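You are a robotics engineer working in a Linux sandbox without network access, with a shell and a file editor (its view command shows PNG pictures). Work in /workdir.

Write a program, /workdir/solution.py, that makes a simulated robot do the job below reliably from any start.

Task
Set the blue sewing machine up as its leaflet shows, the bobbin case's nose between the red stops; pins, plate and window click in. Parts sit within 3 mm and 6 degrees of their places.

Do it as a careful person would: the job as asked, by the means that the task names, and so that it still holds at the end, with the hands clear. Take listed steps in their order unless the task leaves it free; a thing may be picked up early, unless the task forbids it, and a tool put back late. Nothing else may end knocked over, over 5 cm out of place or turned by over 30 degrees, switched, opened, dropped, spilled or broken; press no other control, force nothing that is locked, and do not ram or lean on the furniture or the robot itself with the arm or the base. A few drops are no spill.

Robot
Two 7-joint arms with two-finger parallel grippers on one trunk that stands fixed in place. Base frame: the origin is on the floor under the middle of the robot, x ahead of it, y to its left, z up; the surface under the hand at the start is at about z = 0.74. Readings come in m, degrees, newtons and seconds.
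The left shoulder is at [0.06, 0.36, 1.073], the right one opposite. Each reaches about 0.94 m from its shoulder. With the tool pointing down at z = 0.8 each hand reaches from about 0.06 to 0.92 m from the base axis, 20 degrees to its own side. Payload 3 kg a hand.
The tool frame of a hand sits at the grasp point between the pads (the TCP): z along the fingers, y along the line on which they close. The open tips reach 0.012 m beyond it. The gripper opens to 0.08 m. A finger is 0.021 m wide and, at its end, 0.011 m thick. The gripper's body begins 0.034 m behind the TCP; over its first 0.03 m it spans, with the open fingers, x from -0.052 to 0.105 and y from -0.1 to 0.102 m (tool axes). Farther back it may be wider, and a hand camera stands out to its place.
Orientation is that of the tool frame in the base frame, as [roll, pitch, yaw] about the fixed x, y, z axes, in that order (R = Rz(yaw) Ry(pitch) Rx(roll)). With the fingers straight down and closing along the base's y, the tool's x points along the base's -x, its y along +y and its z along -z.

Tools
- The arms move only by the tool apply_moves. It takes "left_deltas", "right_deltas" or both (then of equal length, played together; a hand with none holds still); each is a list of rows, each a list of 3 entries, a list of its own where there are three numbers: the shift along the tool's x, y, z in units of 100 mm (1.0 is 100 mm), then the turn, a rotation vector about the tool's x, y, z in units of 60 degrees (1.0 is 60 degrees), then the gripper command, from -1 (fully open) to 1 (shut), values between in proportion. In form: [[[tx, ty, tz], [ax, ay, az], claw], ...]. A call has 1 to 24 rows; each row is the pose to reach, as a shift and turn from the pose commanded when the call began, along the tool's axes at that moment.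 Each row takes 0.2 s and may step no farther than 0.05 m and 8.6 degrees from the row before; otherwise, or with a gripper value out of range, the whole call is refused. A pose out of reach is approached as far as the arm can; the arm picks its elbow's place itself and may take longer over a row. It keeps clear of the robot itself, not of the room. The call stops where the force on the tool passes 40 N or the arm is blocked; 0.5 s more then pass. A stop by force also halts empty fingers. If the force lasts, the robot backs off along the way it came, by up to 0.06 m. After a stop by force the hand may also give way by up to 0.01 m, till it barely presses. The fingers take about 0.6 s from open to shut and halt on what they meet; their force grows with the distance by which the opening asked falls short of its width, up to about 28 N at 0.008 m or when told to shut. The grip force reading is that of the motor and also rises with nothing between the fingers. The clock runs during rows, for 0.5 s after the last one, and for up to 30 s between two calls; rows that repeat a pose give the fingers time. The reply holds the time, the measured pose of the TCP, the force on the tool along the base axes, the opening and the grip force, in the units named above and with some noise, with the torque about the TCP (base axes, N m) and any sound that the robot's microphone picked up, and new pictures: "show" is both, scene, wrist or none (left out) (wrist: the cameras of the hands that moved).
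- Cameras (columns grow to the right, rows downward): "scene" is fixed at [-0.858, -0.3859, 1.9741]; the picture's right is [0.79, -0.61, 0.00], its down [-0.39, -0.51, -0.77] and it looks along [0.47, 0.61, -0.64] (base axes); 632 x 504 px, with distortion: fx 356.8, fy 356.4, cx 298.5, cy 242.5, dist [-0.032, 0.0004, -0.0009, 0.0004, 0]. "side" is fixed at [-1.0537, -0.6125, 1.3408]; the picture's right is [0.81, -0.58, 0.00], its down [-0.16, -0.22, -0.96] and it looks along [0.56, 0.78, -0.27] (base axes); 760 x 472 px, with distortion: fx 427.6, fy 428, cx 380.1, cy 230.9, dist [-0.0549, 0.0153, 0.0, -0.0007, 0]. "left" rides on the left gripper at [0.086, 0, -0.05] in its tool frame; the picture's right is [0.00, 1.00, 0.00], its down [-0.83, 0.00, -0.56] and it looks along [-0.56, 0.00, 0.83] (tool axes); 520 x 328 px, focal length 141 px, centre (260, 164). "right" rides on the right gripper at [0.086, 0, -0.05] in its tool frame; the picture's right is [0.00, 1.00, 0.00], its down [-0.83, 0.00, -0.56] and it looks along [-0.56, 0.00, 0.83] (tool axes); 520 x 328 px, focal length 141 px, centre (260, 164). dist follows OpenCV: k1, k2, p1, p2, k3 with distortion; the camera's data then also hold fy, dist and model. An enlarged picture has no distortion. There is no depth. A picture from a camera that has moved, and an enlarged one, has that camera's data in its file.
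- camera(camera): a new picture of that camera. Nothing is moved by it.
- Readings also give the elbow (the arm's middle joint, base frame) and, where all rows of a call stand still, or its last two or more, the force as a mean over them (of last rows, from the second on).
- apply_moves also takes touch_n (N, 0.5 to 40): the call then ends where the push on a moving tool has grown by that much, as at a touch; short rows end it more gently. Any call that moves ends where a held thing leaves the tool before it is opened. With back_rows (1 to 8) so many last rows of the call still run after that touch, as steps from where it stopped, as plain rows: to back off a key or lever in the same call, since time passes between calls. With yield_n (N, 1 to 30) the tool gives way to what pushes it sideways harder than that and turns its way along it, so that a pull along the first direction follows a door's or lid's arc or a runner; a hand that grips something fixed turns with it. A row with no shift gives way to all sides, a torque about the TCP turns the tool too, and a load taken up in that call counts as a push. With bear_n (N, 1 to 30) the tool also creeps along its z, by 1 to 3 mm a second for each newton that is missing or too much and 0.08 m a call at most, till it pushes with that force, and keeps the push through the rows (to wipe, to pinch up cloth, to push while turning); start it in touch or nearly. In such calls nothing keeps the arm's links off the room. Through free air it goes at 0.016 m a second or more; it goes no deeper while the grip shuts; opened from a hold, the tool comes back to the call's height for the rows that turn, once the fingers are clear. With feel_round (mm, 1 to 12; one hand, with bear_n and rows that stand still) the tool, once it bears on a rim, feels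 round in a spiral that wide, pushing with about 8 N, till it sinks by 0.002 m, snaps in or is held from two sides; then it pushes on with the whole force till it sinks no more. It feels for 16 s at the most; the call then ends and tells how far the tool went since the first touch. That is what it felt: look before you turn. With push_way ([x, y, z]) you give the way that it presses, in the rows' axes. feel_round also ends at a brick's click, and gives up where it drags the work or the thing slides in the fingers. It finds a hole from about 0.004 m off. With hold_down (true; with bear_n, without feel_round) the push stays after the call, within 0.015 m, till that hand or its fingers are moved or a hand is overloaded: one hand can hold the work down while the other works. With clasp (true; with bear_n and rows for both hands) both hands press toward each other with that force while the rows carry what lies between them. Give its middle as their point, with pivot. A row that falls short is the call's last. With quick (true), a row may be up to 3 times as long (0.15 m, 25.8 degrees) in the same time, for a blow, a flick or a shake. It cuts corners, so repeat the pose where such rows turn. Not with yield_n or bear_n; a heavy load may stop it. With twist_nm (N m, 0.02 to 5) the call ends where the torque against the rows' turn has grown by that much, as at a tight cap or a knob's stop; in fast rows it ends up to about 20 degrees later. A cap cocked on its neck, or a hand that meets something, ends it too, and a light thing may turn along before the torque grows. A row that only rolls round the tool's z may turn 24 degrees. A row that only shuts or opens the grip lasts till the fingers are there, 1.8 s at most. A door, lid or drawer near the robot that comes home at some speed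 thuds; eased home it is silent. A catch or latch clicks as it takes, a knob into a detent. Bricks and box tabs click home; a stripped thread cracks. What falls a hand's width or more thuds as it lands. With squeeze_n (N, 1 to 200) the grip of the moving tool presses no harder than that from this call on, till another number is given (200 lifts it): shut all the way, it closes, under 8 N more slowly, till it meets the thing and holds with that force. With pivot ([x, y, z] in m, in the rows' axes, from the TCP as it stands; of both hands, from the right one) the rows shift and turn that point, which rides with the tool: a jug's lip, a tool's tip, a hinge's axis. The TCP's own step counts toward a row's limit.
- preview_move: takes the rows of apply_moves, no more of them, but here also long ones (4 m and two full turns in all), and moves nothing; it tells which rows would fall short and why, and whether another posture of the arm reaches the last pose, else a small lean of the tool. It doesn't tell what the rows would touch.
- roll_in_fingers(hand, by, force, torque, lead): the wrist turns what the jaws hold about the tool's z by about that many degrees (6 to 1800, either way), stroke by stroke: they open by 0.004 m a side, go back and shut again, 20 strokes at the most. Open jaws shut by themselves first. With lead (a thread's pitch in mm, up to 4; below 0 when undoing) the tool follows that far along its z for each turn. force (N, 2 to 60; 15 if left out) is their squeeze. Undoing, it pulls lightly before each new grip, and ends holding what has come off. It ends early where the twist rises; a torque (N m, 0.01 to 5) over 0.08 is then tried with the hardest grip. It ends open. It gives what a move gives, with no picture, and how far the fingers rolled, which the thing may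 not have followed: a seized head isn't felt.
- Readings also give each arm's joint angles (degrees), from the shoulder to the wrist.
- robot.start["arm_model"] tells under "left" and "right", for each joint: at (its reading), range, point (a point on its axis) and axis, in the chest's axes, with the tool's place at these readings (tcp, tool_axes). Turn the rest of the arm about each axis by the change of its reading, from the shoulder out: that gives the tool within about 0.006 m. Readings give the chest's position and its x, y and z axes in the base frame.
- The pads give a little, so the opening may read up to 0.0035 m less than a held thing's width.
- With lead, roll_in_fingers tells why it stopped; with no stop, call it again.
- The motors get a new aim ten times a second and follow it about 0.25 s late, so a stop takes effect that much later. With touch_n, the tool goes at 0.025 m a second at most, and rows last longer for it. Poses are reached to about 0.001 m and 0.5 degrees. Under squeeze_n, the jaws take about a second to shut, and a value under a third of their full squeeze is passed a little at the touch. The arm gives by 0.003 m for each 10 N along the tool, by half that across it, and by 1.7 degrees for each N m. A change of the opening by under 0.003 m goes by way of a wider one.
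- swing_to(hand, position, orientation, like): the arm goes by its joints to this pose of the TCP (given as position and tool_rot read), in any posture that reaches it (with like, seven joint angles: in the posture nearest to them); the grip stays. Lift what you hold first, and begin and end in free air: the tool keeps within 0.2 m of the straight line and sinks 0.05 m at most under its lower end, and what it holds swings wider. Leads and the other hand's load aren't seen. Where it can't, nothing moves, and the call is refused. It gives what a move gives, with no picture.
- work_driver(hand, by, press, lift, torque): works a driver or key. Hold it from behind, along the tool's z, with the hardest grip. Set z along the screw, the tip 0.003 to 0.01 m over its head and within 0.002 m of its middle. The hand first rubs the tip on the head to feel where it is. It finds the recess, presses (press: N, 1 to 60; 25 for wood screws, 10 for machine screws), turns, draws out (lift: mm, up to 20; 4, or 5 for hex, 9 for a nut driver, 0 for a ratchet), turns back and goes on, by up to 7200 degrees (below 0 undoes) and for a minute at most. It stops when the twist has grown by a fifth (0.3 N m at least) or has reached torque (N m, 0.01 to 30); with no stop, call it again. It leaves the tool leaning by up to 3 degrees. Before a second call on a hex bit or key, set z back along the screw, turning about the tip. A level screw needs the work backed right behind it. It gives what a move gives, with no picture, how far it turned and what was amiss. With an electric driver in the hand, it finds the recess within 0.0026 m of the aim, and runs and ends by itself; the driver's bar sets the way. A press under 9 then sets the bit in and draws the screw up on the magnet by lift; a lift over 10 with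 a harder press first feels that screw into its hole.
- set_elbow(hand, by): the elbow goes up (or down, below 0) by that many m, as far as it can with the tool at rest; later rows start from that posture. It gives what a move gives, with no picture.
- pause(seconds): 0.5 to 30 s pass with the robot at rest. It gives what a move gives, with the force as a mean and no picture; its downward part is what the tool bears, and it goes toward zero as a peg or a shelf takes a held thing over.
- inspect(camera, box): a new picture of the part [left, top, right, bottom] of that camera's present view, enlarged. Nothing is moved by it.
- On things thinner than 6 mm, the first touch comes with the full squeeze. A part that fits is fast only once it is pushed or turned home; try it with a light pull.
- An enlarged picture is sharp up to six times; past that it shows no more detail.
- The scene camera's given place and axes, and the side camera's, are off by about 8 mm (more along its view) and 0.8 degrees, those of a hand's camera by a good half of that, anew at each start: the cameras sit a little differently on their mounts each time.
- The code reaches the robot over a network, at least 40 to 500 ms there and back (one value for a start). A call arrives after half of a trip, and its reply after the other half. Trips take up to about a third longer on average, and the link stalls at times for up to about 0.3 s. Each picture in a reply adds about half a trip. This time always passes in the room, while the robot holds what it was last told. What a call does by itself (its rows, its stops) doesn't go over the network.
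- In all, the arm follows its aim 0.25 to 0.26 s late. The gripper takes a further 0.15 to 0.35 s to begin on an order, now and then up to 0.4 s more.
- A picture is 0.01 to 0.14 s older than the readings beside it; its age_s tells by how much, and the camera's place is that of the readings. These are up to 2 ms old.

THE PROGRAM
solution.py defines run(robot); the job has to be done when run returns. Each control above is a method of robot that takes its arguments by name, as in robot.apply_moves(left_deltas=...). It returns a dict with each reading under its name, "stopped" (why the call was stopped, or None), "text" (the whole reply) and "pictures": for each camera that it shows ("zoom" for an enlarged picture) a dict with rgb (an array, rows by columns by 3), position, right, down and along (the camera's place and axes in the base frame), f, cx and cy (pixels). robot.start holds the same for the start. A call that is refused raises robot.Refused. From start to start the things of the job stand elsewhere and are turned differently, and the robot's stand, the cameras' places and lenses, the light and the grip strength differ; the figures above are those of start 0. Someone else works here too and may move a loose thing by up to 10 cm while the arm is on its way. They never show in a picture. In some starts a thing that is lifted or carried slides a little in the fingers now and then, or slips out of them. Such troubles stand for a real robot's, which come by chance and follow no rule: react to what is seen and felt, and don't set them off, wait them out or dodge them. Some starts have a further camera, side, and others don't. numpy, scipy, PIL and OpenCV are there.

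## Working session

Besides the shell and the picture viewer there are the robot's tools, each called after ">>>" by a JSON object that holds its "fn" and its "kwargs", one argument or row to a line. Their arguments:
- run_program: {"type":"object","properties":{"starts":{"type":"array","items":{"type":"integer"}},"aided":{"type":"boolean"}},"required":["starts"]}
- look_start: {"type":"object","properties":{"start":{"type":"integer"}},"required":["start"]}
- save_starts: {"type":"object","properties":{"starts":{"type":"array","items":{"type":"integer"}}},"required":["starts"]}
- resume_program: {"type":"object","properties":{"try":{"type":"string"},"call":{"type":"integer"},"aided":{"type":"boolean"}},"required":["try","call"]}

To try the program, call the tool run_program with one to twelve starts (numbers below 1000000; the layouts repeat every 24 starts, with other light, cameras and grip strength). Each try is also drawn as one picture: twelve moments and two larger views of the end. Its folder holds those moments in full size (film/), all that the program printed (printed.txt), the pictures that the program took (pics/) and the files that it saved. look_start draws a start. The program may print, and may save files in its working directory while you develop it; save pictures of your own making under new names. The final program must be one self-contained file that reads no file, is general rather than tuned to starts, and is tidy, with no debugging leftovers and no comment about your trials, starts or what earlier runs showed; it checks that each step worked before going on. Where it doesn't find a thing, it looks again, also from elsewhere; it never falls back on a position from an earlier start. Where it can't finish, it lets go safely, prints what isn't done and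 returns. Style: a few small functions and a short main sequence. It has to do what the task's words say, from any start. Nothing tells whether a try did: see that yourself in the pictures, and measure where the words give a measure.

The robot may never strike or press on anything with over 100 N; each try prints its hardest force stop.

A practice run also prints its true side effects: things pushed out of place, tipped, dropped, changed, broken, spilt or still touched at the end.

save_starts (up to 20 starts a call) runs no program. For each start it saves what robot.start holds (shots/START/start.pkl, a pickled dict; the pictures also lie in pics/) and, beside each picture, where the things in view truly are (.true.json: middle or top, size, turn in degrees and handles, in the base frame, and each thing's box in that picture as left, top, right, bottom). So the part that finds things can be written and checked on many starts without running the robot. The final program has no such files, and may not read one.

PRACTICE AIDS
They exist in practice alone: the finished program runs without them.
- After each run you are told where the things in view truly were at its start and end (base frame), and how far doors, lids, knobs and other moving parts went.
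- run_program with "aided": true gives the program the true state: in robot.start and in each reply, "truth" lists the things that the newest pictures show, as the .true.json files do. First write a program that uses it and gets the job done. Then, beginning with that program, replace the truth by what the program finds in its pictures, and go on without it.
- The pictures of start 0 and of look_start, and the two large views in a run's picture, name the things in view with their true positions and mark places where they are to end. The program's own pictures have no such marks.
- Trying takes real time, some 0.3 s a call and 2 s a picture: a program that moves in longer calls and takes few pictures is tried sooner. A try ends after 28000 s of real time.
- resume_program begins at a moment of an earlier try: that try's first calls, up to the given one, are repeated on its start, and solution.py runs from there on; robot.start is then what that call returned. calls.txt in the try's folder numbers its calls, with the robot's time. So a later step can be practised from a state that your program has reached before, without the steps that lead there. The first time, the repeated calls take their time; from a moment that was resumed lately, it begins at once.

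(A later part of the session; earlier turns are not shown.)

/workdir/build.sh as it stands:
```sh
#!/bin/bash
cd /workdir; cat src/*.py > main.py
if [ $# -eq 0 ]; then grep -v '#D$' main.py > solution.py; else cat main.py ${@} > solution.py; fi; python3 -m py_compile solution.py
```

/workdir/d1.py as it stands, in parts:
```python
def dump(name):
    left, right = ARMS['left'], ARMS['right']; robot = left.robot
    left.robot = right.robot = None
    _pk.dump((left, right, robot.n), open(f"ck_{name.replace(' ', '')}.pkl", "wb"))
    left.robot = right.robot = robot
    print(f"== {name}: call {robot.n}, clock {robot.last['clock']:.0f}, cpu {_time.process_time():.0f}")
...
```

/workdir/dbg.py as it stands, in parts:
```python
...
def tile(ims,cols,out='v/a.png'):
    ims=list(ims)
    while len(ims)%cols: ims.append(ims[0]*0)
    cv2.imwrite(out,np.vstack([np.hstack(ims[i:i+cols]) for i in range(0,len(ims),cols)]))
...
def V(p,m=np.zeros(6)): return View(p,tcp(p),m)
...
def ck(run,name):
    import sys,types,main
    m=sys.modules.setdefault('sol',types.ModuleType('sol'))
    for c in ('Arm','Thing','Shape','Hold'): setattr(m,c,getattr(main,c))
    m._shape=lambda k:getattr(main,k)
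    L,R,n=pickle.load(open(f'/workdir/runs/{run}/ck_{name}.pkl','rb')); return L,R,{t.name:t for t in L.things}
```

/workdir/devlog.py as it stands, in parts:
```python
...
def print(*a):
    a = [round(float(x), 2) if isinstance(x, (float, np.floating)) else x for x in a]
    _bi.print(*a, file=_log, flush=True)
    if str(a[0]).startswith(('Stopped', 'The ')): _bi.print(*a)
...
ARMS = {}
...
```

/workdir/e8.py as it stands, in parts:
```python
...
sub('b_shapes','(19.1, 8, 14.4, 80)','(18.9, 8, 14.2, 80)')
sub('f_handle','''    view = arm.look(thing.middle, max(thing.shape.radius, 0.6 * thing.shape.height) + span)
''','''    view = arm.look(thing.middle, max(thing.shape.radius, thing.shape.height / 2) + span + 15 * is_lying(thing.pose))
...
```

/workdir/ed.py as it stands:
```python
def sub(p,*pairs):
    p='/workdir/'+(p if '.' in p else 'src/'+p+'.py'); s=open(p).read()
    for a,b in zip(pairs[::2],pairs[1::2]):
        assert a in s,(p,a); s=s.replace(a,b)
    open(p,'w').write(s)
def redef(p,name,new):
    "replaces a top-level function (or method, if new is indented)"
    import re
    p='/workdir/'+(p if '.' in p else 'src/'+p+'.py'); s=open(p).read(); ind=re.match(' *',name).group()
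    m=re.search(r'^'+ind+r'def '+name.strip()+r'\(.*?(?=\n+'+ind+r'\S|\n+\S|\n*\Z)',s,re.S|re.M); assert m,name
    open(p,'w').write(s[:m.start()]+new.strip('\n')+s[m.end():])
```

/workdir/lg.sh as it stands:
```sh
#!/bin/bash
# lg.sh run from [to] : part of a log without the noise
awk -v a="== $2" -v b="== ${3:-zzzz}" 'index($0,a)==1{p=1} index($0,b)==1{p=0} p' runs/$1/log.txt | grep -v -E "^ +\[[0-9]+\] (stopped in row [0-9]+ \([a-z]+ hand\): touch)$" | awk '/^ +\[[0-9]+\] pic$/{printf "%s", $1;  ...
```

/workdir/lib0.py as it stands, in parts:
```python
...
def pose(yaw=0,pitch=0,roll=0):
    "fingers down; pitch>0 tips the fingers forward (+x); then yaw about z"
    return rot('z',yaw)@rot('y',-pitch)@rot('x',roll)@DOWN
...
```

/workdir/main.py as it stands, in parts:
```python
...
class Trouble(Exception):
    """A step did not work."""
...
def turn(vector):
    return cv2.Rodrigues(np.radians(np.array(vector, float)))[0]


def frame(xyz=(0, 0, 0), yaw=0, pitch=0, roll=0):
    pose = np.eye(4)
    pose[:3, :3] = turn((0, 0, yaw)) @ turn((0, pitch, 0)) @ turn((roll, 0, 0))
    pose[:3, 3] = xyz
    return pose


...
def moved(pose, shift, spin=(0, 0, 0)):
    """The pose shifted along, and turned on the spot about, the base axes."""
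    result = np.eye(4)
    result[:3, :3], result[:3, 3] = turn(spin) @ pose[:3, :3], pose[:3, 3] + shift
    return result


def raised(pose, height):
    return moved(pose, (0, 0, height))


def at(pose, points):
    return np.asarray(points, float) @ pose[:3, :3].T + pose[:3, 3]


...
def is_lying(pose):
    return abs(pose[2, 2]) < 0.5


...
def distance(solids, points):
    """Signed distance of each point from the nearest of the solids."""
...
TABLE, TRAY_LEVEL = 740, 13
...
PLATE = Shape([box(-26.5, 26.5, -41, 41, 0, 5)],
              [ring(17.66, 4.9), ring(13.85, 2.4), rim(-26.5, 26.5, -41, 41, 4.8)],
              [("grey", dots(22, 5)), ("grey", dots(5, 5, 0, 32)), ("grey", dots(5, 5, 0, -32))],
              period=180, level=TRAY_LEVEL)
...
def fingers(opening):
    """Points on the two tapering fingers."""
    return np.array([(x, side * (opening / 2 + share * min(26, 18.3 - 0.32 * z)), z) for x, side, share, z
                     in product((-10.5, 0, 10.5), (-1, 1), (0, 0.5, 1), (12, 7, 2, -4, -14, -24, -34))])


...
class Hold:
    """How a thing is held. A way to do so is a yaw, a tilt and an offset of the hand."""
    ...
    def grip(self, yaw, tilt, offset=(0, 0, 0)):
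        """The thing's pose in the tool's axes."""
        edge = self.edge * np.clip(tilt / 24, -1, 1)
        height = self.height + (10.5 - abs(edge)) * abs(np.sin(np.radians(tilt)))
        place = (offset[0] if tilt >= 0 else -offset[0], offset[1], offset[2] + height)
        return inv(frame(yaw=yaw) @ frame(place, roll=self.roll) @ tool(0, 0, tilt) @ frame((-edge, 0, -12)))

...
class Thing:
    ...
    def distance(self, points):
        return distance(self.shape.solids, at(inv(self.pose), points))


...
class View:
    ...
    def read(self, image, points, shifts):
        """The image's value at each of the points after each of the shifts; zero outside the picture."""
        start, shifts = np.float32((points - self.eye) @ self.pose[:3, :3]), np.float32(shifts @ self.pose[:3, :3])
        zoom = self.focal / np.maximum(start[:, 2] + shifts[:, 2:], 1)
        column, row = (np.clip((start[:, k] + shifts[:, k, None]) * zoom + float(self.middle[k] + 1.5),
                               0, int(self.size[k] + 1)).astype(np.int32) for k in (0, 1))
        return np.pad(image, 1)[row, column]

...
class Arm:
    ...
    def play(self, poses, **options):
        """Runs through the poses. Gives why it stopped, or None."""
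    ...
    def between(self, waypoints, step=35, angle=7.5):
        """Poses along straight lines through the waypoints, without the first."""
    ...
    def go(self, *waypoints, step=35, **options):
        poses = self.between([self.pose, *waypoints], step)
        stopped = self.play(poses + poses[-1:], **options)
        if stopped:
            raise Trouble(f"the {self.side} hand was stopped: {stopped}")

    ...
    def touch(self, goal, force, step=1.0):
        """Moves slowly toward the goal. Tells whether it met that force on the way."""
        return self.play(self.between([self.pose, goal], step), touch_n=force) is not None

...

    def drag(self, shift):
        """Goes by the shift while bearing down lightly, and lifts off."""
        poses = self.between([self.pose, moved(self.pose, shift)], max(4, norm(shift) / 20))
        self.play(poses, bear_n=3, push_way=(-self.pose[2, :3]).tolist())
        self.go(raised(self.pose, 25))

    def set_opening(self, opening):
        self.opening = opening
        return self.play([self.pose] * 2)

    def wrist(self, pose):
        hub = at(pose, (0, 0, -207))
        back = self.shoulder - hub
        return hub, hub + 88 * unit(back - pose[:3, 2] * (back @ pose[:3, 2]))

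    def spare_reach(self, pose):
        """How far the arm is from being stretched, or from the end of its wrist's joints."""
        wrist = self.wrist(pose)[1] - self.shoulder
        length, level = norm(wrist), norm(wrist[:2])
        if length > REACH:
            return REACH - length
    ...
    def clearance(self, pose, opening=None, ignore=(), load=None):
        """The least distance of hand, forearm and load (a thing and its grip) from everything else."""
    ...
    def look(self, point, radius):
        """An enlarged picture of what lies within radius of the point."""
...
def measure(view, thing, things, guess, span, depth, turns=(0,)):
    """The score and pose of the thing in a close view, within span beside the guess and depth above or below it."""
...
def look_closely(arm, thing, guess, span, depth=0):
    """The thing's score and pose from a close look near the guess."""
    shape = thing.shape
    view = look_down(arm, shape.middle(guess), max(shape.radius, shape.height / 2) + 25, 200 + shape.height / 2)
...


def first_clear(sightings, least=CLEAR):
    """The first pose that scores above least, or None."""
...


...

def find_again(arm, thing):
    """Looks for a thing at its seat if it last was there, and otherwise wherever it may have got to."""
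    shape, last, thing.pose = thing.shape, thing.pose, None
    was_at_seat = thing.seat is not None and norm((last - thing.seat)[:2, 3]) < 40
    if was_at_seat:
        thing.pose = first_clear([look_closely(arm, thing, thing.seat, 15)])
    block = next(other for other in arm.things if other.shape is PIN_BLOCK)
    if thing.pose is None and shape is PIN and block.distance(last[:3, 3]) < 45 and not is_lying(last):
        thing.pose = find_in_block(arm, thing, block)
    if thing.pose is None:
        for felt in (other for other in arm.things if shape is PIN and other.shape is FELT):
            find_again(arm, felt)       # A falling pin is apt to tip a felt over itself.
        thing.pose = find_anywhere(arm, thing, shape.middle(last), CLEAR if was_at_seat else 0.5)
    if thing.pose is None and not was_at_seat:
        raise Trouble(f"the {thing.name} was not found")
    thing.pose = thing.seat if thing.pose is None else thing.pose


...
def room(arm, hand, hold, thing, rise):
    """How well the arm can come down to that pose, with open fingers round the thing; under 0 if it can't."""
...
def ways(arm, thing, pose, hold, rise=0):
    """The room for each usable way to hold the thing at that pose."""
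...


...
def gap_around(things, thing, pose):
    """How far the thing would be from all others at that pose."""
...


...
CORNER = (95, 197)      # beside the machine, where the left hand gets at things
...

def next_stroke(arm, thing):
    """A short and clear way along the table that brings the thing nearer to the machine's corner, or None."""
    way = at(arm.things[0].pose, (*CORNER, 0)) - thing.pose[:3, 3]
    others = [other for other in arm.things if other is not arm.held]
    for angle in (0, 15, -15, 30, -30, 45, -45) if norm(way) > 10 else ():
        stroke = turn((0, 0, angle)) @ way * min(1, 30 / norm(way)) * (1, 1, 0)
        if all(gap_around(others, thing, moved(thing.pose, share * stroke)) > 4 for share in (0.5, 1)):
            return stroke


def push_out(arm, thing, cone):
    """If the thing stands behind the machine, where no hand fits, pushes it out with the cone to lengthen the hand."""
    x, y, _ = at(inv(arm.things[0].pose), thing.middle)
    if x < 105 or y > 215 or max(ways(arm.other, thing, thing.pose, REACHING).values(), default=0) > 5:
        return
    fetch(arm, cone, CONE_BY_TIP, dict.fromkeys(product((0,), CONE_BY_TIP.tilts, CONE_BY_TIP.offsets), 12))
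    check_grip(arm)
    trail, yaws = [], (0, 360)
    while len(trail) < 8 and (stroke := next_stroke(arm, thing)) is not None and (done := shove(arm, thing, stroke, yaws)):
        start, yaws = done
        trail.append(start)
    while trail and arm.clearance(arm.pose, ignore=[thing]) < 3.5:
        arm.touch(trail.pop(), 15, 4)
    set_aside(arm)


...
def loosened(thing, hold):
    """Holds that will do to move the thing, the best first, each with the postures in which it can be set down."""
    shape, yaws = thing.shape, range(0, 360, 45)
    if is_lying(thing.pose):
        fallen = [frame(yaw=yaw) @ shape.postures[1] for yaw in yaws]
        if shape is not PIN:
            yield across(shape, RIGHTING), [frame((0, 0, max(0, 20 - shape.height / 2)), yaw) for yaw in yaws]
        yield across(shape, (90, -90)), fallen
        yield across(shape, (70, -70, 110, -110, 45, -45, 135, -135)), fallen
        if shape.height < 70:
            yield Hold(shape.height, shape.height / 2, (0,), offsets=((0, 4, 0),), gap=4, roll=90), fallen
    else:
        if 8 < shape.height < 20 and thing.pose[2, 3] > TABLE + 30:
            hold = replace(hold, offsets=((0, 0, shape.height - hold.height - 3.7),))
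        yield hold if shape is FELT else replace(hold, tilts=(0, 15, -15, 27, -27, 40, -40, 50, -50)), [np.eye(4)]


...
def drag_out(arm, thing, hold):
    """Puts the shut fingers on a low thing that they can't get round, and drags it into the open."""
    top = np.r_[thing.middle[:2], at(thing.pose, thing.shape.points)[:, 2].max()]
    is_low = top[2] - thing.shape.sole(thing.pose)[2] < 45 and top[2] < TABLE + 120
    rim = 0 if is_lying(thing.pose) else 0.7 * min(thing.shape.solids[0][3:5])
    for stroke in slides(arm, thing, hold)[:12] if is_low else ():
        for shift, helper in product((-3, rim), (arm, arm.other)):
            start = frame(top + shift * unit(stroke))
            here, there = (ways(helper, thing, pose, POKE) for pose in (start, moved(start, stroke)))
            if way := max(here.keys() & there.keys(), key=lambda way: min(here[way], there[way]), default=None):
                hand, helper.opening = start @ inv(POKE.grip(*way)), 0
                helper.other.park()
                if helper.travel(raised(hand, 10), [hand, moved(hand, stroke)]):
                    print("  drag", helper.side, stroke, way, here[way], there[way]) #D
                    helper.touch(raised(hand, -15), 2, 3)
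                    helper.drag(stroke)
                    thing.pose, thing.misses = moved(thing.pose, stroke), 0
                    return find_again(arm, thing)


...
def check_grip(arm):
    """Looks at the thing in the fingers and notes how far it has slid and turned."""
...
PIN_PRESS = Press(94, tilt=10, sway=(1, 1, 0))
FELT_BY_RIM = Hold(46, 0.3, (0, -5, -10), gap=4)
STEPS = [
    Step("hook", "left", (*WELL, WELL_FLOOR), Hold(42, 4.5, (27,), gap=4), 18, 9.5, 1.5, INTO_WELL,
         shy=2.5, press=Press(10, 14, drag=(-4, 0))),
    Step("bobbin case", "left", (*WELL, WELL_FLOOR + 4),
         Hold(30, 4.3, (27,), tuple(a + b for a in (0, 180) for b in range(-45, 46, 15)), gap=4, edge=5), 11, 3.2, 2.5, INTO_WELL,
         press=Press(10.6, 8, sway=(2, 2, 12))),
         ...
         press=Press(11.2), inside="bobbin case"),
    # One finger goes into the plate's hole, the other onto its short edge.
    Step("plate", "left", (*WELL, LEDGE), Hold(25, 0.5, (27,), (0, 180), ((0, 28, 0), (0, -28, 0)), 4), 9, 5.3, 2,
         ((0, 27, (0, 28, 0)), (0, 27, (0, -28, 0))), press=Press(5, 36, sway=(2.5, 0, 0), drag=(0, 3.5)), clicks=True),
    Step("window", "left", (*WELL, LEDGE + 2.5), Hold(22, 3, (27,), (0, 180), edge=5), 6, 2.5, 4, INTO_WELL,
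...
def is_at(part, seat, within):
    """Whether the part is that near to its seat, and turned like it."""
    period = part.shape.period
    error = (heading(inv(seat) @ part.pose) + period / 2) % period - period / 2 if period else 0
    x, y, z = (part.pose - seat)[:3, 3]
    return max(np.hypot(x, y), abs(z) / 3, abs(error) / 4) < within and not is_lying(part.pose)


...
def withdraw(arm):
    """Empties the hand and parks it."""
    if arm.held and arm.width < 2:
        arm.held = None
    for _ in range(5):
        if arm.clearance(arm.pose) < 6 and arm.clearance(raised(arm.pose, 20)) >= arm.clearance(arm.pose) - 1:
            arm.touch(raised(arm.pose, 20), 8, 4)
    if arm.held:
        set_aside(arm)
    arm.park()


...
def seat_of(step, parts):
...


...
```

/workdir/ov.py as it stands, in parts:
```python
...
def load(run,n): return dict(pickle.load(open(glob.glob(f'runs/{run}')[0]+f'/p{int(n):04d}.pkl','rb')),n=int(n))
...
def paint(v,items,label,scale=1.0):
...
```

```bash
cd /workdir && python3 - <<'E'
from ed import *
redef('f_handle','next_stroke','''
def next_stroke(arm, thing):
    """A short and clear way along the machine's back and then toward its corner, or None."""
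    machine = arm.things[0].pose
    x, y, _ = at(inv(machine), thing.middle)
    way = at(machine, (CORNER[0] if y > 168 else x, CORNER[1], 0)) - thing.pose[:3, 3]
    others = [other for other in arm.things if other is not arm.held]
    for angle in (0, 15, -15, 30, -30, 45, -45) if norm(way) > 10 else ():
        stroke = turn((0, 0, angle)) @ way * min(1, 30 / norm(way)) * (1, 1, 0)
        if all(gap_around(others, thing, moved(thing.pose, share * stroke)) > 4 for share in (0.5, 1)):
            return stroke
''')
redef('d_arm','    drag','''
    def drag(self, shift):
        """Goes by the shift while bearing down lightly, and lifts off. Gives how far it got."""
        start = self.pose
        poses = self.between([start, moved(start, shift)], max(4, norm(shift) / 20))
        self.play(poses, bear_n=3, touch_n=12, push_way=(-start[2, :3]).tolist())
        self.go(raised(self.pose, 25))
        return (self.pose - start)[:3, 3] * (1, 1, 0)

    def back_off(self):
        """Feels its way out of a tight place: upward, or else by the roomiest way that has not proved blocked."""
        shifts = [(0, 0, 20)] + [(x, y, z) for x, y, z in product((-9, 0, 9), (-9, 0, 9), (0, 6)) if x or y]
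        for _ in range(8):
            if (gap := self.clearance(self.pose)) >= 6:
                return
            gaps = {shift: self.clearance(moved(self.pose, shift)) for shift in shifts}
            shift = (0, 0, 20) if gaps.get((0, 0, 20), -99) > gap - 1 else max(gaps, key=gaps.get)
            if self.touch(moved(self.pose, shift), 8, 4):
                shifts.remove(shift)
''')
sub('f_handle','''                    helper.drag(stroke)
                    thing.pose, thing.misses = moved(thing.pose, stroke), 0
''','''                    thing.pose, thing.misses = moved(thing.pose, helper.drag(stroke)), 0
''','''    check_grip(arm)
    hand = seat @ inv(arm.grip)
''','''    check_grip(arm)
    if arm.held.shape is PLATE and arm.width < 24:
        raise Trouble("the finger has slid off the lip of the plate's hole")
    hand = seat @ inv(arm.grip)
''')
sub('h_main','''    for _ in range(5):
        if arm.clearance(arm.pose) < 6 and arm.clearance(raised(arm.pose, 20)) >= arm.clearance(arm.pose) - 1:
            arm.touch(raised(arm.pose, 20), 8, 4)
''','''    arm.back_off()
''')
sub('e_find','''def find_again(arm, thing):''','''def tipped(plate):
    """The plate's true pose: if it lies too far to one side of its seat, one of its ends is down in the well."""
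    y = at(inv(plate.seat), plate.middle)[1]
    if 2.5 < abs(y) < 15 and abs(plate.pose - plate.seat)[2, 3] < 3:
        return moved(plate.pose, (0, 0, -0.5), 10 * np.sign(y) * plate.seat[:3, 0])
    return plate.pose


def find_again(arm, thing):''','''    if thing.pose is None and not was_at_seat:
        raise Trouble(f"the {thing.name} was not found")
    thing.pose = thing.seat if thing.pose is None else thing.pose
''','''    if thing.pose is None:
        thing.pose = thing.seat if was_at_seat else last
        if not was_at_seat:
            raise Trouble(f"the {thing.name} was not found")
    if shape is PLATE and was_at_seat:
        thing.pose = tipped(thing)
''')
E
./build.sh devlog.py d1.py; cat > t98.py <<'E'
from ov import *
L,R,T=ck('066_start190','plate'); pl=T['plate']; pl.seat=seat_of(STEPS[3],T)
ims=[]
for n in (181,186,212):
    p=load('066_start190',n); v=V(p,p['mount'])
    s,q=measure(v,pl,L.things,pl.seat,15,0); pl.pose=q; t=tipped(pl); pl.pose=t
    s2,q2=measure(v,pl,L.things,t,10,14); print(s,s2,at(inv(pl.seat),q2[:3,3]))
    print(ways(L,pl,q2,STEPS[3].hold))
    ims.append(paint(v,[(PLATE,q2,())],str(n),1.5))
tile(ims,3)
E
python3 t98.py
```

```text
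  measure plate [-0.29  3.51  0.  ] 0.2 0.65
  measure plate [ 0.24 -0.3  -0.9 ] -0.3 0.83
0.6482569545518324 0.8294536244252436 [-0.04  3.21 -1.4 ]
{}
  measure plate [-0.56  3.33  0.  ] -0.4 0.65
  measure plate [ 0.19 -0.31 -0.9 ] -0.1 0.83
0.6517042951389328 0.8273502018656955 [-0.36  3.02 -1.4 ]
{}
  measure plate [-0.59  3.68  0.  ] 0.2 0.63
  measure plate [-0.28  0.03 -0.9 ] -0.3 0.87
0.6334466784084344 0.8680128629095081 [-0.86  3.71 -1.4 ]
{}
```

View /workdir/v/a.png

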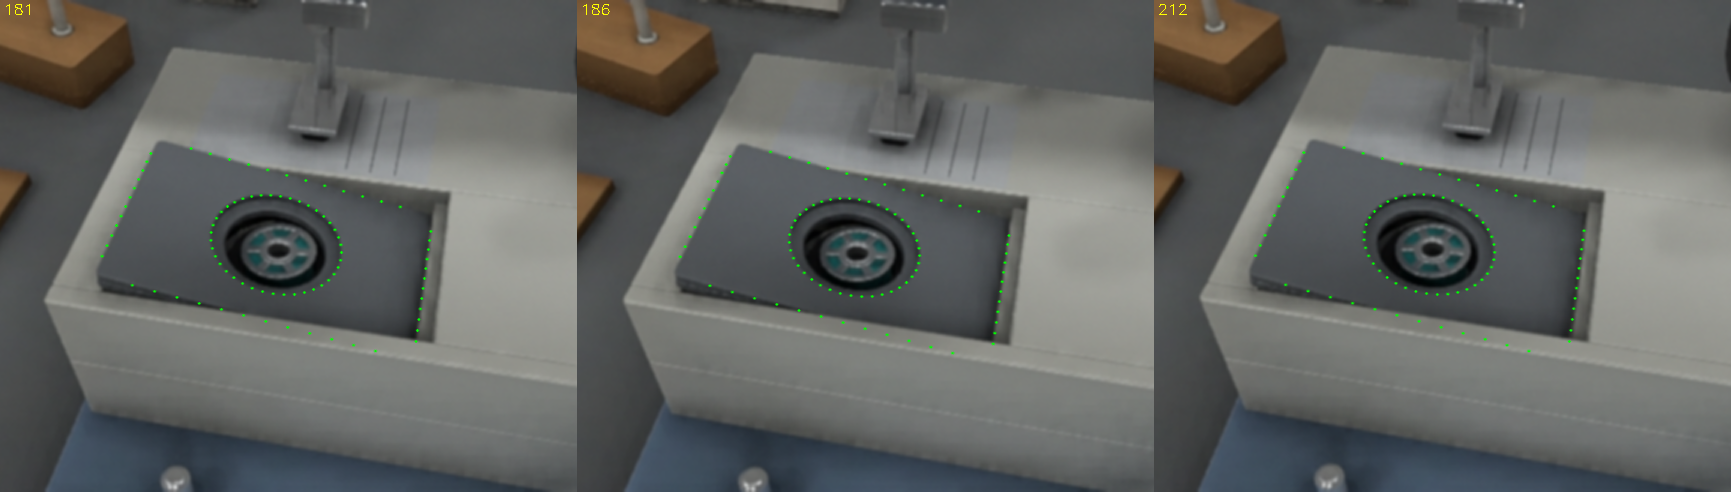

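```bash
cd /workdir && cat > t99.py <<'E'
from ov import *
main.print=lambda *a:None
L,R,T=ck('066_start190','plate'); pl=T['plate']; pl.seat=seat_of(STEPS[3],T); hold=STEPS[3].hold
for sg in (1,-1):
  for dz in (-1.4,-.5,.5):
    pl.pose=moved(pl.seat,(0,3.5*sg,dz),10*sg*pl.seat[:3,0])
    hand=pl.pose@inv(hold.grip(0,27,(0,28*sg,0)))
    print(sg,dz,round(room(L,hand,hold,pl,50),1),round(L.spare_reach(hand)),[(t.name,round(c,1)) for t in L.things if t is not pl and (c:=L.clearance(hand,33,[o for o in L.things if o is not t]))<6])
    f=at(hand,fingers(33)); d=T['machine'].distance(f); print('   ',at(inv(T['machine'].pose),f[d.argmin()]),d.min())
E
python3 t99.py
```

```text
1 -1.4 -0.0 93 [('machine', np.float64(2.1)), ('bobbin case', np.float64(3.0)), ('wound bobbin', np.float64(-0.0))]
    [-22.   152.24  74.12] 2.119747782684499
1 -0.5 -2.8 93 [('machine', np.float64(3.0)), ('bobbin case', np.float64(3.9)), ('wound bobbin', np.float64(0.9))]
    [-22.   152.24  75.02] 3.019747782684476
1 0.5 -3.3 93 [('machine', np.float64(4.0)), ('bobbin case', np.float64(4.9)), ('wound bobbin', np.float64(1.9))]
    [-22.   152.24  76.02] 4.019747782684476
-1 -1.4 -0.0 88 [('machine', np.float64(2.1)), ('bobbin case', np.float64(3.0)), ('wound bobbin', np.float64(-0.0))]
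    [-22.02  57.76  74.12] 2.119747782684499
-1 -0.5 -2.8 89 [('machine', np.float64(3.0)), ('bobbin case', np.float64(3.9)), ('wound bobbin', np.float64(0.9))]
    [-22.02  57.76  75.02] 3.019747782684476
-1 0.5 -3.3 89 [('machine', np.float64(4.0)), ('bobbin case', np.float64(4.9)), ('wound bobbin', np.float64(1.9))]
    [-22.02  57.76  76.02] 4.019747782684476
```

```bash
cd /workdir && python3 - <<'E'
from ed import *
sub('g_steps','''Hold(25, 0.5, (27,), (0, 180), ((0, 28, 0), (0, -28, 0)), 4), 9, 5.3, 2,
         ((0, 27, (0, 28, 0)), (0, 27, (0, -28, 0))), press''','''Hold(25, 0.5, (27,), (0, 180), PLATE_ENDS, 4, rise=25), 9, 5.3, 2,
         tuple((0, 27, end) for end in PLATE_ENDS), press''','''FELT_BY_RIM =''','''PLATE_ENDS = (0, 28, 0), (0, -28, 0)      # One finger goes into the plate's hole, the other onto its short edge.
FELT_BY_RIM =''','''    # One finger goes into the plate's hole, the other onto its short edge.
''','')
E
cat > wedge.py <<'E'
STEPS[:] = STEPS[:4]
_lower, _count = lower, [0]
def lower(arm, seat, *a):
    if arm.held.shape is PLATE and arm.width >= 24:
        _count[0] += 1
        if _count[0] == 1: seat = moved(seat, (0, 4.2 * (1 if arm.things[0].pose[0, 3] > 680 else -1), 0))
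    _lower(arm, seat, *a)
    if arm.held.shape is PLATE and _count[0] == 1: arm.go(raised(seat @ inv(arm.grip), 6.5))
_prepare = prepare
def prepare(*a): pass
_run2 = run
def run(robot):
    _run2(robot)
    L = ARMS['left']; T = {t.name: t for t in L.things}
    drag_out(L, T['bare bobbin'], STEPS_ALL[12].hold); withdraw(L); withdraw(L.other); dump('end')
E
sed -i '1i STEPS_ALL = list(STEPS)' wedge.py; ./build.sh devlog.py d1.py wedge.py; python3 t99.py | cut -c1-40 | grep -v "^  "
```

```text
  File "solution.py", line 1624
    PLATE_ENDS = (0, 28, 0), (0, -28, 0)  FELT_BY_RIM = Hold(46, 0.3, (0, -5, -10), gap=4)
                                          ^^^^^^^^^^^
SyntaxError: invalid syntax
Traceback (most recent call last):
  File "/workdir/t99.py", line 1, in <module>
    from ov import *
  File "/workdir/ov.py", line 3, in <module>
    from dbg import *
  File "/workdir/dbg.py", line 3, in <module>
    from main import *
  File "/workdir/main.py", line 1624
    PLATE_ENDS = (0, 28, 0), (0, -28, 0)  FELT_BY_RIM = Hold(46, 0.3, (0, -5, -10), gap=4)
                                          ^^^^^^^^^^^
SyntaxError: invalid syntax
```

```bash
cd /workdir && python3 - <<'E'
from ed import *
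sub('g_steps','''(0, -28, 0)  FELT_BY_RIM''','''(0, -28, 0)      # one finger in the plate's hole, the other on its short edge
FELT_BY_RIM''','''    # One finger goes into the plate's hole, the other onto its short edge.
''','') if 0 else None
s=open('src/g_steps.py').read()
s=s.replace("(0, -28, 0)  FELT_BY_RIM","(0, -28, 0)      # one finger in the plate's hole, the other on its short edge\nFELT_BY_RIM").replace("    # One finger goes into the plate's hole, the other onto its short edge.\n","")
open('src/g_steps.py','w').write(s)
E
sed -n 18,42p src/g_steps.py; ./build.sh devlog.py d1.py wedge.py; python3 t99.py | cut -c1-40 | grep -v "^  "
```

```text
    inside: str = ""      # the part on which it is centred


INTO_WELL, CAMERA_UP = ((0, 27, (0, 0, 0)),), (-35, -27, -45)
ON_FELT = MACHINE_TOP + 4
PIN_BY_TOP = Hold(6, 79, (40, 30), gap=8)
PIN_BY_FOOT = Hold(6, 26, (60,), offsets=((5, 0, 0),))
LYING_PIN = Hold(6, 72, (-90, -82, -75), offsets=((2.7, 0, 0),), edge=-10.5)
PIN_PRESS = Press(94, tilt=10, sway=(1, 1, 0))
PLATE_ENDS = (0, 28, 0), (0, -28, 0)      # one finger in the plate's hole, the other on its short edge
FELT_BY_RIM = Hold(46, 0.3, (0, -5, -10), gap=4)
STEPS = [
    Step("hook", "left", (*WELL, WELL_FLOOR), Hold(42, 4.5, (27,), gap=4), 18, 9.5, 1.5, INTO_WELL,
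         shy=2.5, press=Press(10, 14, drag=(-4, 0))),
    Step("bobbin case", "left", (*WELL, WELL_FLOOR + 4),
         Hold(30, 4.3, (27,), tuple(a + b for a in (0, 180) for b in range(-45, 46, 15)), gap=4, edge=5), 11, 3.2, 2.5, INTO_WELL,
         press=Press(10.6, 8, sway=(2, 2, 12))),
    Step("wound bobbin", "left", (*WELL, WELL_FLOOR + 6.8), Hold(20.4, 3.8, (27,), edge=5), 11, 4.3, 3, INTO_WELL,
         press=Press(11.2), inside="bobbin case"),
    Step("plate", "left", (*WELL, LEDGE), Hold(25, 0.5, (27,), (0, 180), PLATE_ENDS, 4, rise=25), 9, 5.3, 2,
         tuple((0, 27, end) for end in PLATE_ENDS), press=Press(5, 36, sway=(2.5, 0, 0), drag=(0, 3.5)), clicks=True),
    Step("window", "left", (*WELL, LEDGE + 2.5), Hold(22, 3, (27,), (0, 180), edge=5), 6, 2.5, 4, INTO_WELL,
         press=Press(10, tilt=33), clicks=True),
    # The attachment leans forward, or the hand would meet the machine's arm.
    Step("attachment", "left", (*PEGS, BASE_TOP + 1.7), Hold(42.3, 42.6, (0, 10), (90, 270), ((30, 0, 0), (40, 0, 0))),
1 -1.4 -0.0 93 [('machine', np.float64(2
1 -0.5 -2.8 93 [('machine', np.float64(3
1 0.5 -3.3 93 [('machine', np.float64(4.
-1 -1.4 -0.0 88 [('machine', np.float64(
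-1 -0.5 -2.8 89 [('machine', np.float64(
-1 0.5 -3.3 89 [('machine', np.float64(4
```

>>> {"fn": "run_program", "kwargs": {
  "starts": [190,168],
  "aided": true
}}

```text
start 190: the program ran to its end; ended at 389 s after 226 calls; force stops 0; side effects: none; picture: runs/067_start190/film.png
truly, at the start (base frame, m): rotary hook middle [0.57, 0.393, 0.746], turned -80.0 degrees; bobbin case middle [0.609, 0.071, 0.746], turned -160.0 degrees; wound bobbin middle [0.564, 0.22, 0.746], turned -106.0 degrees; bare bobbin middle [0.616, 0.26, 0.746], turned -82.0 degrees; flat-bed attachment middle [0.844, 0.293, 0.766], turned -83.0 degrees; spool felt middle [0.744, 0.149, 0.755], turned -93.0 degrees; spool felt middle [0.74, 0.079, 0.755], turned -93.0 degrees; sewing cone middle [0.662, 0.388, 0.788], turned -160.0 degrees; thread spool middle [0.549, -0.013, 0.768], turned -69.0 degrees; spool holder middle [0.653, 0.173, 0.746], turned -87.0 degrees; hook plate middle [0.752, 0.284, 0.755], turned -93.0 degrees; bobbin window middle [0.747, 0.204, 0.758], turned -93.0 degrees; spool pin middle [0.866, 0.097, 0.793], turned -106.0 degrees; spool pin middle [0.851, 0.044, 0.793], turned -106.0 degrees; blue sewing machine middle [0.708, -0.2, 0.869], turned -90.0 degrees; blue sewing machine stitch dial middle [0.715, -0.312, 0.875], turned to 0.0 degrees (shut 0.0, open 240.0)
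truly, at the end (base frame, m): rotary hook middle [0.69, -0.096, 0.793], turned -121.0 degrees; bobbin case middle [0.695, -0.095, 0.797], turned -87.0 degrees; wound bobbin middle [0.69, -0.096, 0.8], turned -161.0 degrees; bare bobbin middle [0.631, 0.26, 0.746], turned -82.0 degrees; flat-bed attachment middle [0.844, 0.293, 0.766], turned -83.0 degrees; spool felt middle [0.744, 0.149, 0.755], turned -93.0 degrees; spool felt middle [0.74, 0.079, 0.755], turned -93.0 degrees; sewing cone middle [0.662, 0.388, 0.788], turned -160.0 degrees; thread spool middle [0.549, -0.013, 0.768], turned -69.0 degrees; spool holder middle [0.653, 0.173, 0.746], turned -87.0 degrees; hook plate middle [0.69, -0.095, 0.81], turned -90.0 degrees; bobbin window middle [0.747, 0.204, 0.758], turned -93.0 degrees; spool pin middle [0.866, 0.097, 0.793], turned -106.0 degrees; spool pin middle [0.851, 0.044, 0.793], turned -106.0 degrees; blue sewing machine handwheel middle [0.758, -0.374, 0.925], turned to 0.0 degrees (shut 0.0, open 360.0); blue sewing machine stitch dial middle [0.715, -0.312, 0.875], turned to 0.0 degrees (shut 0.0, open 240.0)
truly, parts that move: blue sewing machine stitch dial turns from 0 (shut) to 240 (open) degrees: 0 at the start, 0 to 0 on the way, 0 at the end; blue sewing machine handwheel turns from 0 (shut) to 360 (open) degrees: 0 at the start, 0 to 0 on the way, 0 at the end

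start 168: the program ran to its end; ended at 1311 s after 774 calls; force stops 0; side effects: none; picture: runs/067_start168/film.png
truly, at the start (base frame, m): rotary hook middle [0.564, 0.068, 0.746], turned -2.0 degrees; bobbin case middle [0.568, 0.171, 0.746], turned 163.0 degrees; wound bobbin middle [0.561, 0.228, 0.746], turned -105.0 degrees; bare bobbin middle [0.564, 0.324, 0.746], turned -115.0 degrees; flat-bed attachment middle [0.812, 0.263, 0.766], turned 92.0 degrees; spool felt middle [0.69, 0.18, 0.755], turned -90.0 degrees; spool felt middle [0.69, 0.11, 0.755], turned -90.0 degrees; sewing cone middle [0.804, 0.398, 0.788], turned 13.0 degrees; thread spool middle [0.712, 0.015, 0.768], turned 77.0 degrees; spool holder middle [0.63, 0.004, 0.746], turned -112.0 degrees; hook plate middle [0.69, 0.315, 0.755], turned -90.0 degrees; bobbin window middle [0.69, 0.235, 0.758], turned -90.0 degrees; spool pin middle [0.837, 0.102, 0.793], turned -86.0 degrees; spool pin middle [0.84, 0.047, 0.793], turned -86.0 degrees; blue sewing machine stitch dial middle [0.665, -0.312, 0.875], turned to 0.0 degrees (shut 0.0, open 240.0); blue sewing machine handwheel middle [0.708, -0.374, 0.925], turned to 0.0 degrees (shut 0.0, open 360.0)
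truly, at the end (base frame, m): rotary hook middle [0.639, -0.096, 0.793], turned 1.0 degrees; bobbin case middle [0.644, -0.097, 0.797], turned -88.0 degrees; wound bobbin middle [0.638, -0.097, 0.804], turned -156.0 degrees; bare bobbin middle [0.579, 0.324, 0.746], turned -115.0 degrees; flat-bed attachment middle [0.812, 0.263, 0.766], turned 92.0 degrees; spool felt middle [0.69, 0.18, 0.755], turned -90.0 degrees; spool felt middle [0.69, 0.11, 0.755], turned -90.0 degrees; sewing cone middle [0.804, 0.398, 0.788], turned 13.0 degrees; thread spool middle [0.712, 0.015, 0.768], turned 77.0 degrees; spool holder middle [0.63, 0.004, 0.746], turned -112.0 degrees; hook plate middle [0.64, -0.098, 0.808], turned -90.0 degrees; bobbin window middle [0.69, 0.235, 0.758], turned -90.0 degrees; spool pin middle [0.837, 0.102, 0.793], turned -86.0 degrees; spool pin middle [0.84, 0.047, 0.793], turned -86.0 degrees; blue sewing machine handwheel middle [0.708, -0.374, 0.925], turned to 0.0 degrees (shut 0.0, open 360.0); blue sewing machine stitch dial middle [0.665, -0.312, 0.875], turned to 0.0 degrees (shut 0.0, open 240.0)
truly, parts that move: blue sewing machine stitch dial turns from 0 (shut) to 240 (open) degrees: 0 at the start, 0 to 0 on the way, 0 at the end; blue sewing machine handwheel turns from 0 (shut) to 360 (open) degrees: 0 at the start, 0 to 0 on the way, 0 at the end
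Stopped: the plate was not found. Not fitted: plate.
```

```bash
cd /workdir && W=170 ./lg.sh 067_start190 plate zz | head -50; echo; W=170 ./lg.sh 067_start168 wound plate | head -20; W=150 ./lg.sh 067_start168 plate zz | grep -v "^\[[0-9]*\]spot" | head -44
```

```text
== plate: call 153, clock 233, cpu 35
  left way (180, 27, (0, -28, 0)) 4.6 (0, 27, (0, -28, 0)) 12
[156]  measure plate [-0.39 -0.23  0.  ] 0.1 0.97
  width 26.0
[165]  held 22.3 agree 0.29 0.29 shift 0 [0. 0. 0.] [-0.  0.  0.]
Trying again: the finger has slid off the lip of the plate's hole.
[171]  held 22.3 agree 0.29 0.29 shift 0 [0. 0. 0.] [-0. -0.  0.]
  put down [-0.41  0.46  3.9 ]
  swing left 1 [-65.3, -14.5, 52.9, 117.5, 12.3, 71.6, -16.9]
[181]spot plate 0.96[-69. 250.   2.] 0.60[-1. 90. 21.]
[184]  measure plate [ 0.34 -0.18  0.  ] 0.0 0.98
  left way (180, 27, (0, -28, 0)) 11.4 (0, 27, (0, -28, 0)) 12
[187]  measure plate [0.4  0.64 0.  ] -0.0 0.97
  width 26.0
[196]  held 26.0 agree 0.38 0.38 shift 0 [0. 0. 0.] [ 0. -0. -0.]
  lowered [0.01 0.11 5.  ]
   [208] heard: snap
  pressed [ 0.78 -0.32 -0.46] 1 [0.   0.04 0.01]
  swing left 1 [42.1, -11.5, -46.5, 117.1, -8.7, 71.2, -1.0]
== end: call 213, clock 338, cpu 40
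  drag left [25.  0.  0.] (60, 10, (0, 0, 0)) 12.0 12.0
[221]spot bare bobbin 0.75[-77. 460.   6.]
[224]  measure bare bobbin [-0.02  0.36  0.  ] 0.0 0.85
== end: call 226, clock 389, cpu 103

== wound bobbin: call 120, clock 177, cpu 32
  left way (30, 27, (0, 0, 0)) 12.0 (0, 27, (0, 0, 0)) 12
[123]  measure wound bobbin [0.2  0.06 0.  ] 0.0 0.89
  width 19.1
[132]  held 19.1 agree 0.41 0.41 shift 0 [0. 0. 0.] [ 0.  0. -0.]
  lowered [-0.51 -0.72  8.5 ]
   [139] the left tool went since the first touch: [0.004, -0.0025, -0.0032] / stopped in row 3 (left hand): it sank and bears again, or is held from two sides
  lowered [ 3.49 -3.72  4.5 ]
  lowered [-0.51 -1.12  5.1 ]
  pressed [-0.02  0.04  0.04] 0 [-0.01  0.05 -0.03]
== plate: call 149, clock 235, cpu 33
  left way (0, 27, (0, 28, 0)) 7.5 (0, 27, (0, 28, 0)) 12
[152]  measure plate [0.46 0.09 0.  ] 0.0 0.97
  width 26.1
[161]  held 26.1 agree 0.65 0.65 shift 0 [0. 0. 0.] [ 0. -0.  0.]
  lowered [-0.22  0.05  4.9 ]
  pressed [0.69 0.06 1.14] 0 [-0.25  0.03  0.  ]
  pressed [ 0.69 -0.44  0.94] 0 [-0.19  0.01  0.04]
  pressed [ 0.09 -0.74  0.44] 0 [-0.28  0.06  0.  ]
  pressed [ 0.89 -0.14  1.54] 0 [-0.02  0.   -0.02]
Trying again: the plate is not home.
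  swing left 1 [52.3, -16.4, -54.2, 117.8, -14.3, 72.3, 3.7]
[194]  measure plate [-0.24 -2.57  0.  ] -0.5 0.69
  left way (0, 27, (0, -28, 0)) 0.9 (0, 27, (0, -28, 0)) 12
[199]  measure plate [-1.49 -0.77  0.  ] 0.4 0.84
Trying again: the fingers met something above the plate.
[208]  measure plate [-0.47 -2.19  0.  ] -0.2 0.67
  pressed [-0.21 -1.74  1.74] 0 [-0.1   0.01 -0.04]
  pressed [ 0.69 -0.64  0.54] 0 [-0.28  0.04  0.04]
  pressed [-0.31  0.26  0.24] 0 [-0.21  0.06  0.03]
  pressed [-0.31 -0.74  1.34] 0 [-0.1   0.02 -0.03]
Trying again: the plate is not home.
[234]  measure plate [-0.23 -4.92  0.  ] 0.0 0.61
[240]  measure plate [-6. -5.  0.] 6.0 0.0
[255]  measure plate [-1.13  9.23 13.  ] 2.0 0.14
[270]  measure plate [-3.56 10.11  0.  ] 6.0 0.0
[273]  measure plate [-1.03 -7.53  0.  ] -5.9 0.3
[333]  measure plate [-4.    2.07  0.  ] -7.1 0.08
[337]  measure plate [7.14 6.57 0.  ] 5.7 0.22
[342]  measure plate [-1. -1.  0.] -0.0 0.03
[347]  measure plate [-7.45  1.37 13.  ] 0.0 0.3
[352]  measure plate [-0.72  2.36  0.  ] 0.2 0.36
[355]  measure plate [ 3.19 -0.73  0.  ] 0.2 0.32
[360]  measure plate [-8.55  9.06 13.  ] -0.1 0.3
[363]  measure plate [-11.42  -0.82   0.  ] -5.9 0.31
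Trying again: neither hand can get at the plate.
[368]  measure plate [-0.61 -5.18  0.  ] -0.1 0.62
[374]  measure plate [-3.71  9.59  0.  ] -6.3 0.06
[384]  measure plate [-6. -7.  0.] 6.0 0.03
[392]  measure plate [ 2.39  9.26 13.  ] -5.3 0.08
[407]  measure plate [-6.59  2.29  0.  ] 6.0 0.04
[467]  measure plate [-6.84 -5.42  0.  ] 0.8 0.07
[472]  measure plate [-2.  0.  0.] 0.0 0.0
[477]  measure plate [12.46  5.88  0.  ] 5.3 0.21
```

```bash
cd /workdir && cat > t100.py <<'E'
from ov import *
ims=[]
for n in (161,194,199,208,234,368):
    p=load('067_start168',n); v=V(p,p['mount']); ims.append(paint(v,[],str(n),1.3))
tile(ims,3)
E
python3 t100.py
```

```text
(no output)
```

View /workdir/v/a.png

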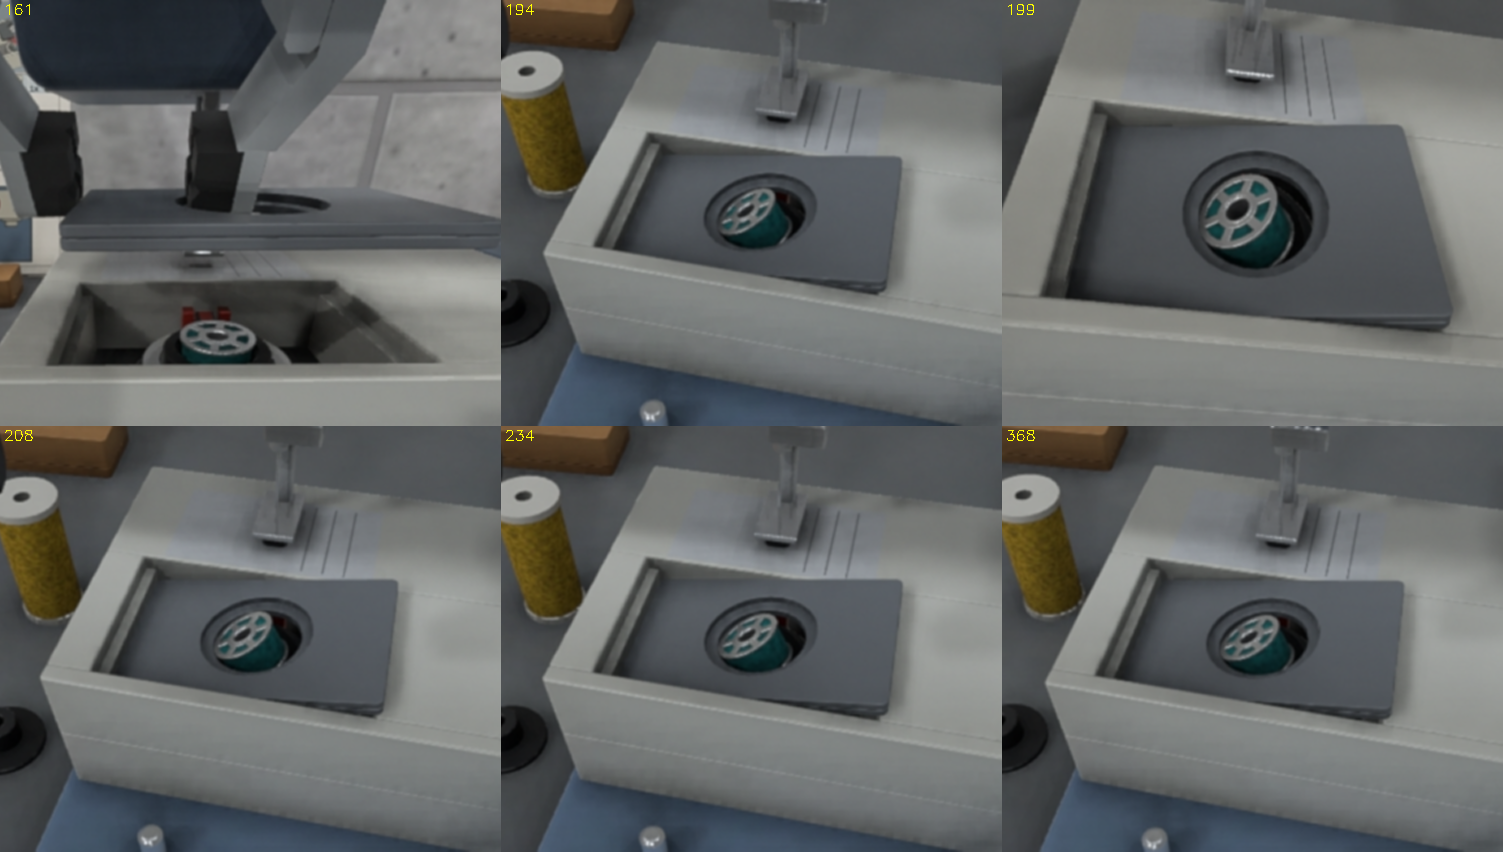

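```bash
cd /workdir && python3 - <<'E'
from ed import *
redef('e_find','tipped','''
def find_at_seat(arm, thing):
    """The thing's pose if it is at its seat, or None. The plate may lie there with one end down in the well."""
    tips = (0, -1, 1) if thing.shape is PLATE else (0,)
    guesses = [thing.seat @ frame((0, 3.5 * tip, -1.5 * abs(tip)), roll=10 * tip) for tip in tips]
    return first_clear(sorted((look_closely(arm, thing, guess, 15) for guess in guesses), key=lambda look: -look[0]))
''')
sub('e_find','''first_clear([look_closely(arm, thing, thing.seat, 15)])''','find_at_seat(arm, thing)',
'''    if shape is PLATE and was_at_seat:
        thing.pose = tipped(thing)
''','')
sub('f_handle','''        if 8 < shape.height < 20 and thing.pose[2, 3] > TABLE + 30:
            hold = replace(hold, offsets=((0, 0, shape.height - hold.height - 3.7),))
''','''        if 4 < shape.height < 20 and thing.pose[2, 3] > TABLE + 30:
            higher = max(shape.height - hold.height - 3.7, 1.5)
            hold = replace(hold, offsets=tuple((x, y, higher) for x, y, _ in hold.offsets))
''')
sub('g_steps','''abs(error) / 4) < within and not is_lying(part.pose)''','''abs(error) / 4) < within and part.pose[2, 2] > 0.99''')
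E
grep -n "is_at(" src/*.py; ./build.sh devlog.py d1.py; cat > t101.py <<'E'
from ov import *
main.print=lambda *a:None
for run,ns in (('066_start190',(181,212)),('067_start168',(194,208,234,368))):
  L,R,T=ck(run,'plate'); pl=T['plate']; pl.seat=seat_of(STEPS[3],T)
  for n in ns:
    p=load(run,n); v=V(p,p['mount'])
    main.look_down=lambda *a:v
    q=find_at_seat(L,pl); pl.pose=q
    loose=next(loosened(pl,STEPS[3].hold))[0]
    print(n,[round(look_closely(L,pl,pl.seat@frame((0,3.5*t,-1.5*abs(t)),roll=10*t),15)[0],2) for t in (0,-1,1)],at(inv(pl.seat),q[:3,3]),round(q[2,1],2),{k[:2]:round(float(x),1) for k,x in ways(L,pl,q,loose).items()})
E
python3 t101.py
```

```text
src/g_steps.py:83:def is_at(part, seat, within):
src/g_steps.py:100:        if not is_at(part, seat, 2):
src/h_main.py:48:            if refit or not is_at(part, seat, 4 if step.press else 2):
181 [np.float64(0.65), np.float64(0.59), np.float64(0.84)] [ 0.04  3.22 -1.5 ] 0.17 {(0, 27): 1.2, (0, 40): 1.0, (0, 50): 0.9}
212 [np.float64(0.63), np.float64(0.64), np.float64(0.87)] [-0.76  3.76 -1.5 ] 0.17 {(0, 27): 1.2, (0, 40): 1.0, (0, 50): 0.9}
194 [np.float64(0.69), np.float64(0.88), np.float64(0.52)] [-0.42 -3.54 -1.5 ] -0.17 {(0, 27): 1.2, (0, 40): 1.0, (0, 50): 0.9}
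208 [np.float64(0.67), np.float64(0.82), np.float64(0.53)] [-0.67 -3.45 -1.5 ] -0.17 {(0, 27): 1.2, (0, 40): 1.0, (0, 50): 0.9}
234 [np.float64(0.61), np.float64(0.84), np.float64(0.52)] [ 0.6  -3.27 -1.5 ] -0.17 {(0, 27): 1.2, (0, 40): 1.0, (0, 50): 0.9}
368 [np.float64(0.62), np.float64(0.85), np.float64(0.55)] [ 0.23 -3.67 -1.5 ] -0.17 {(0, 27): 1.2, (0, 40): 1.0, (0, 50): 0.9}
```

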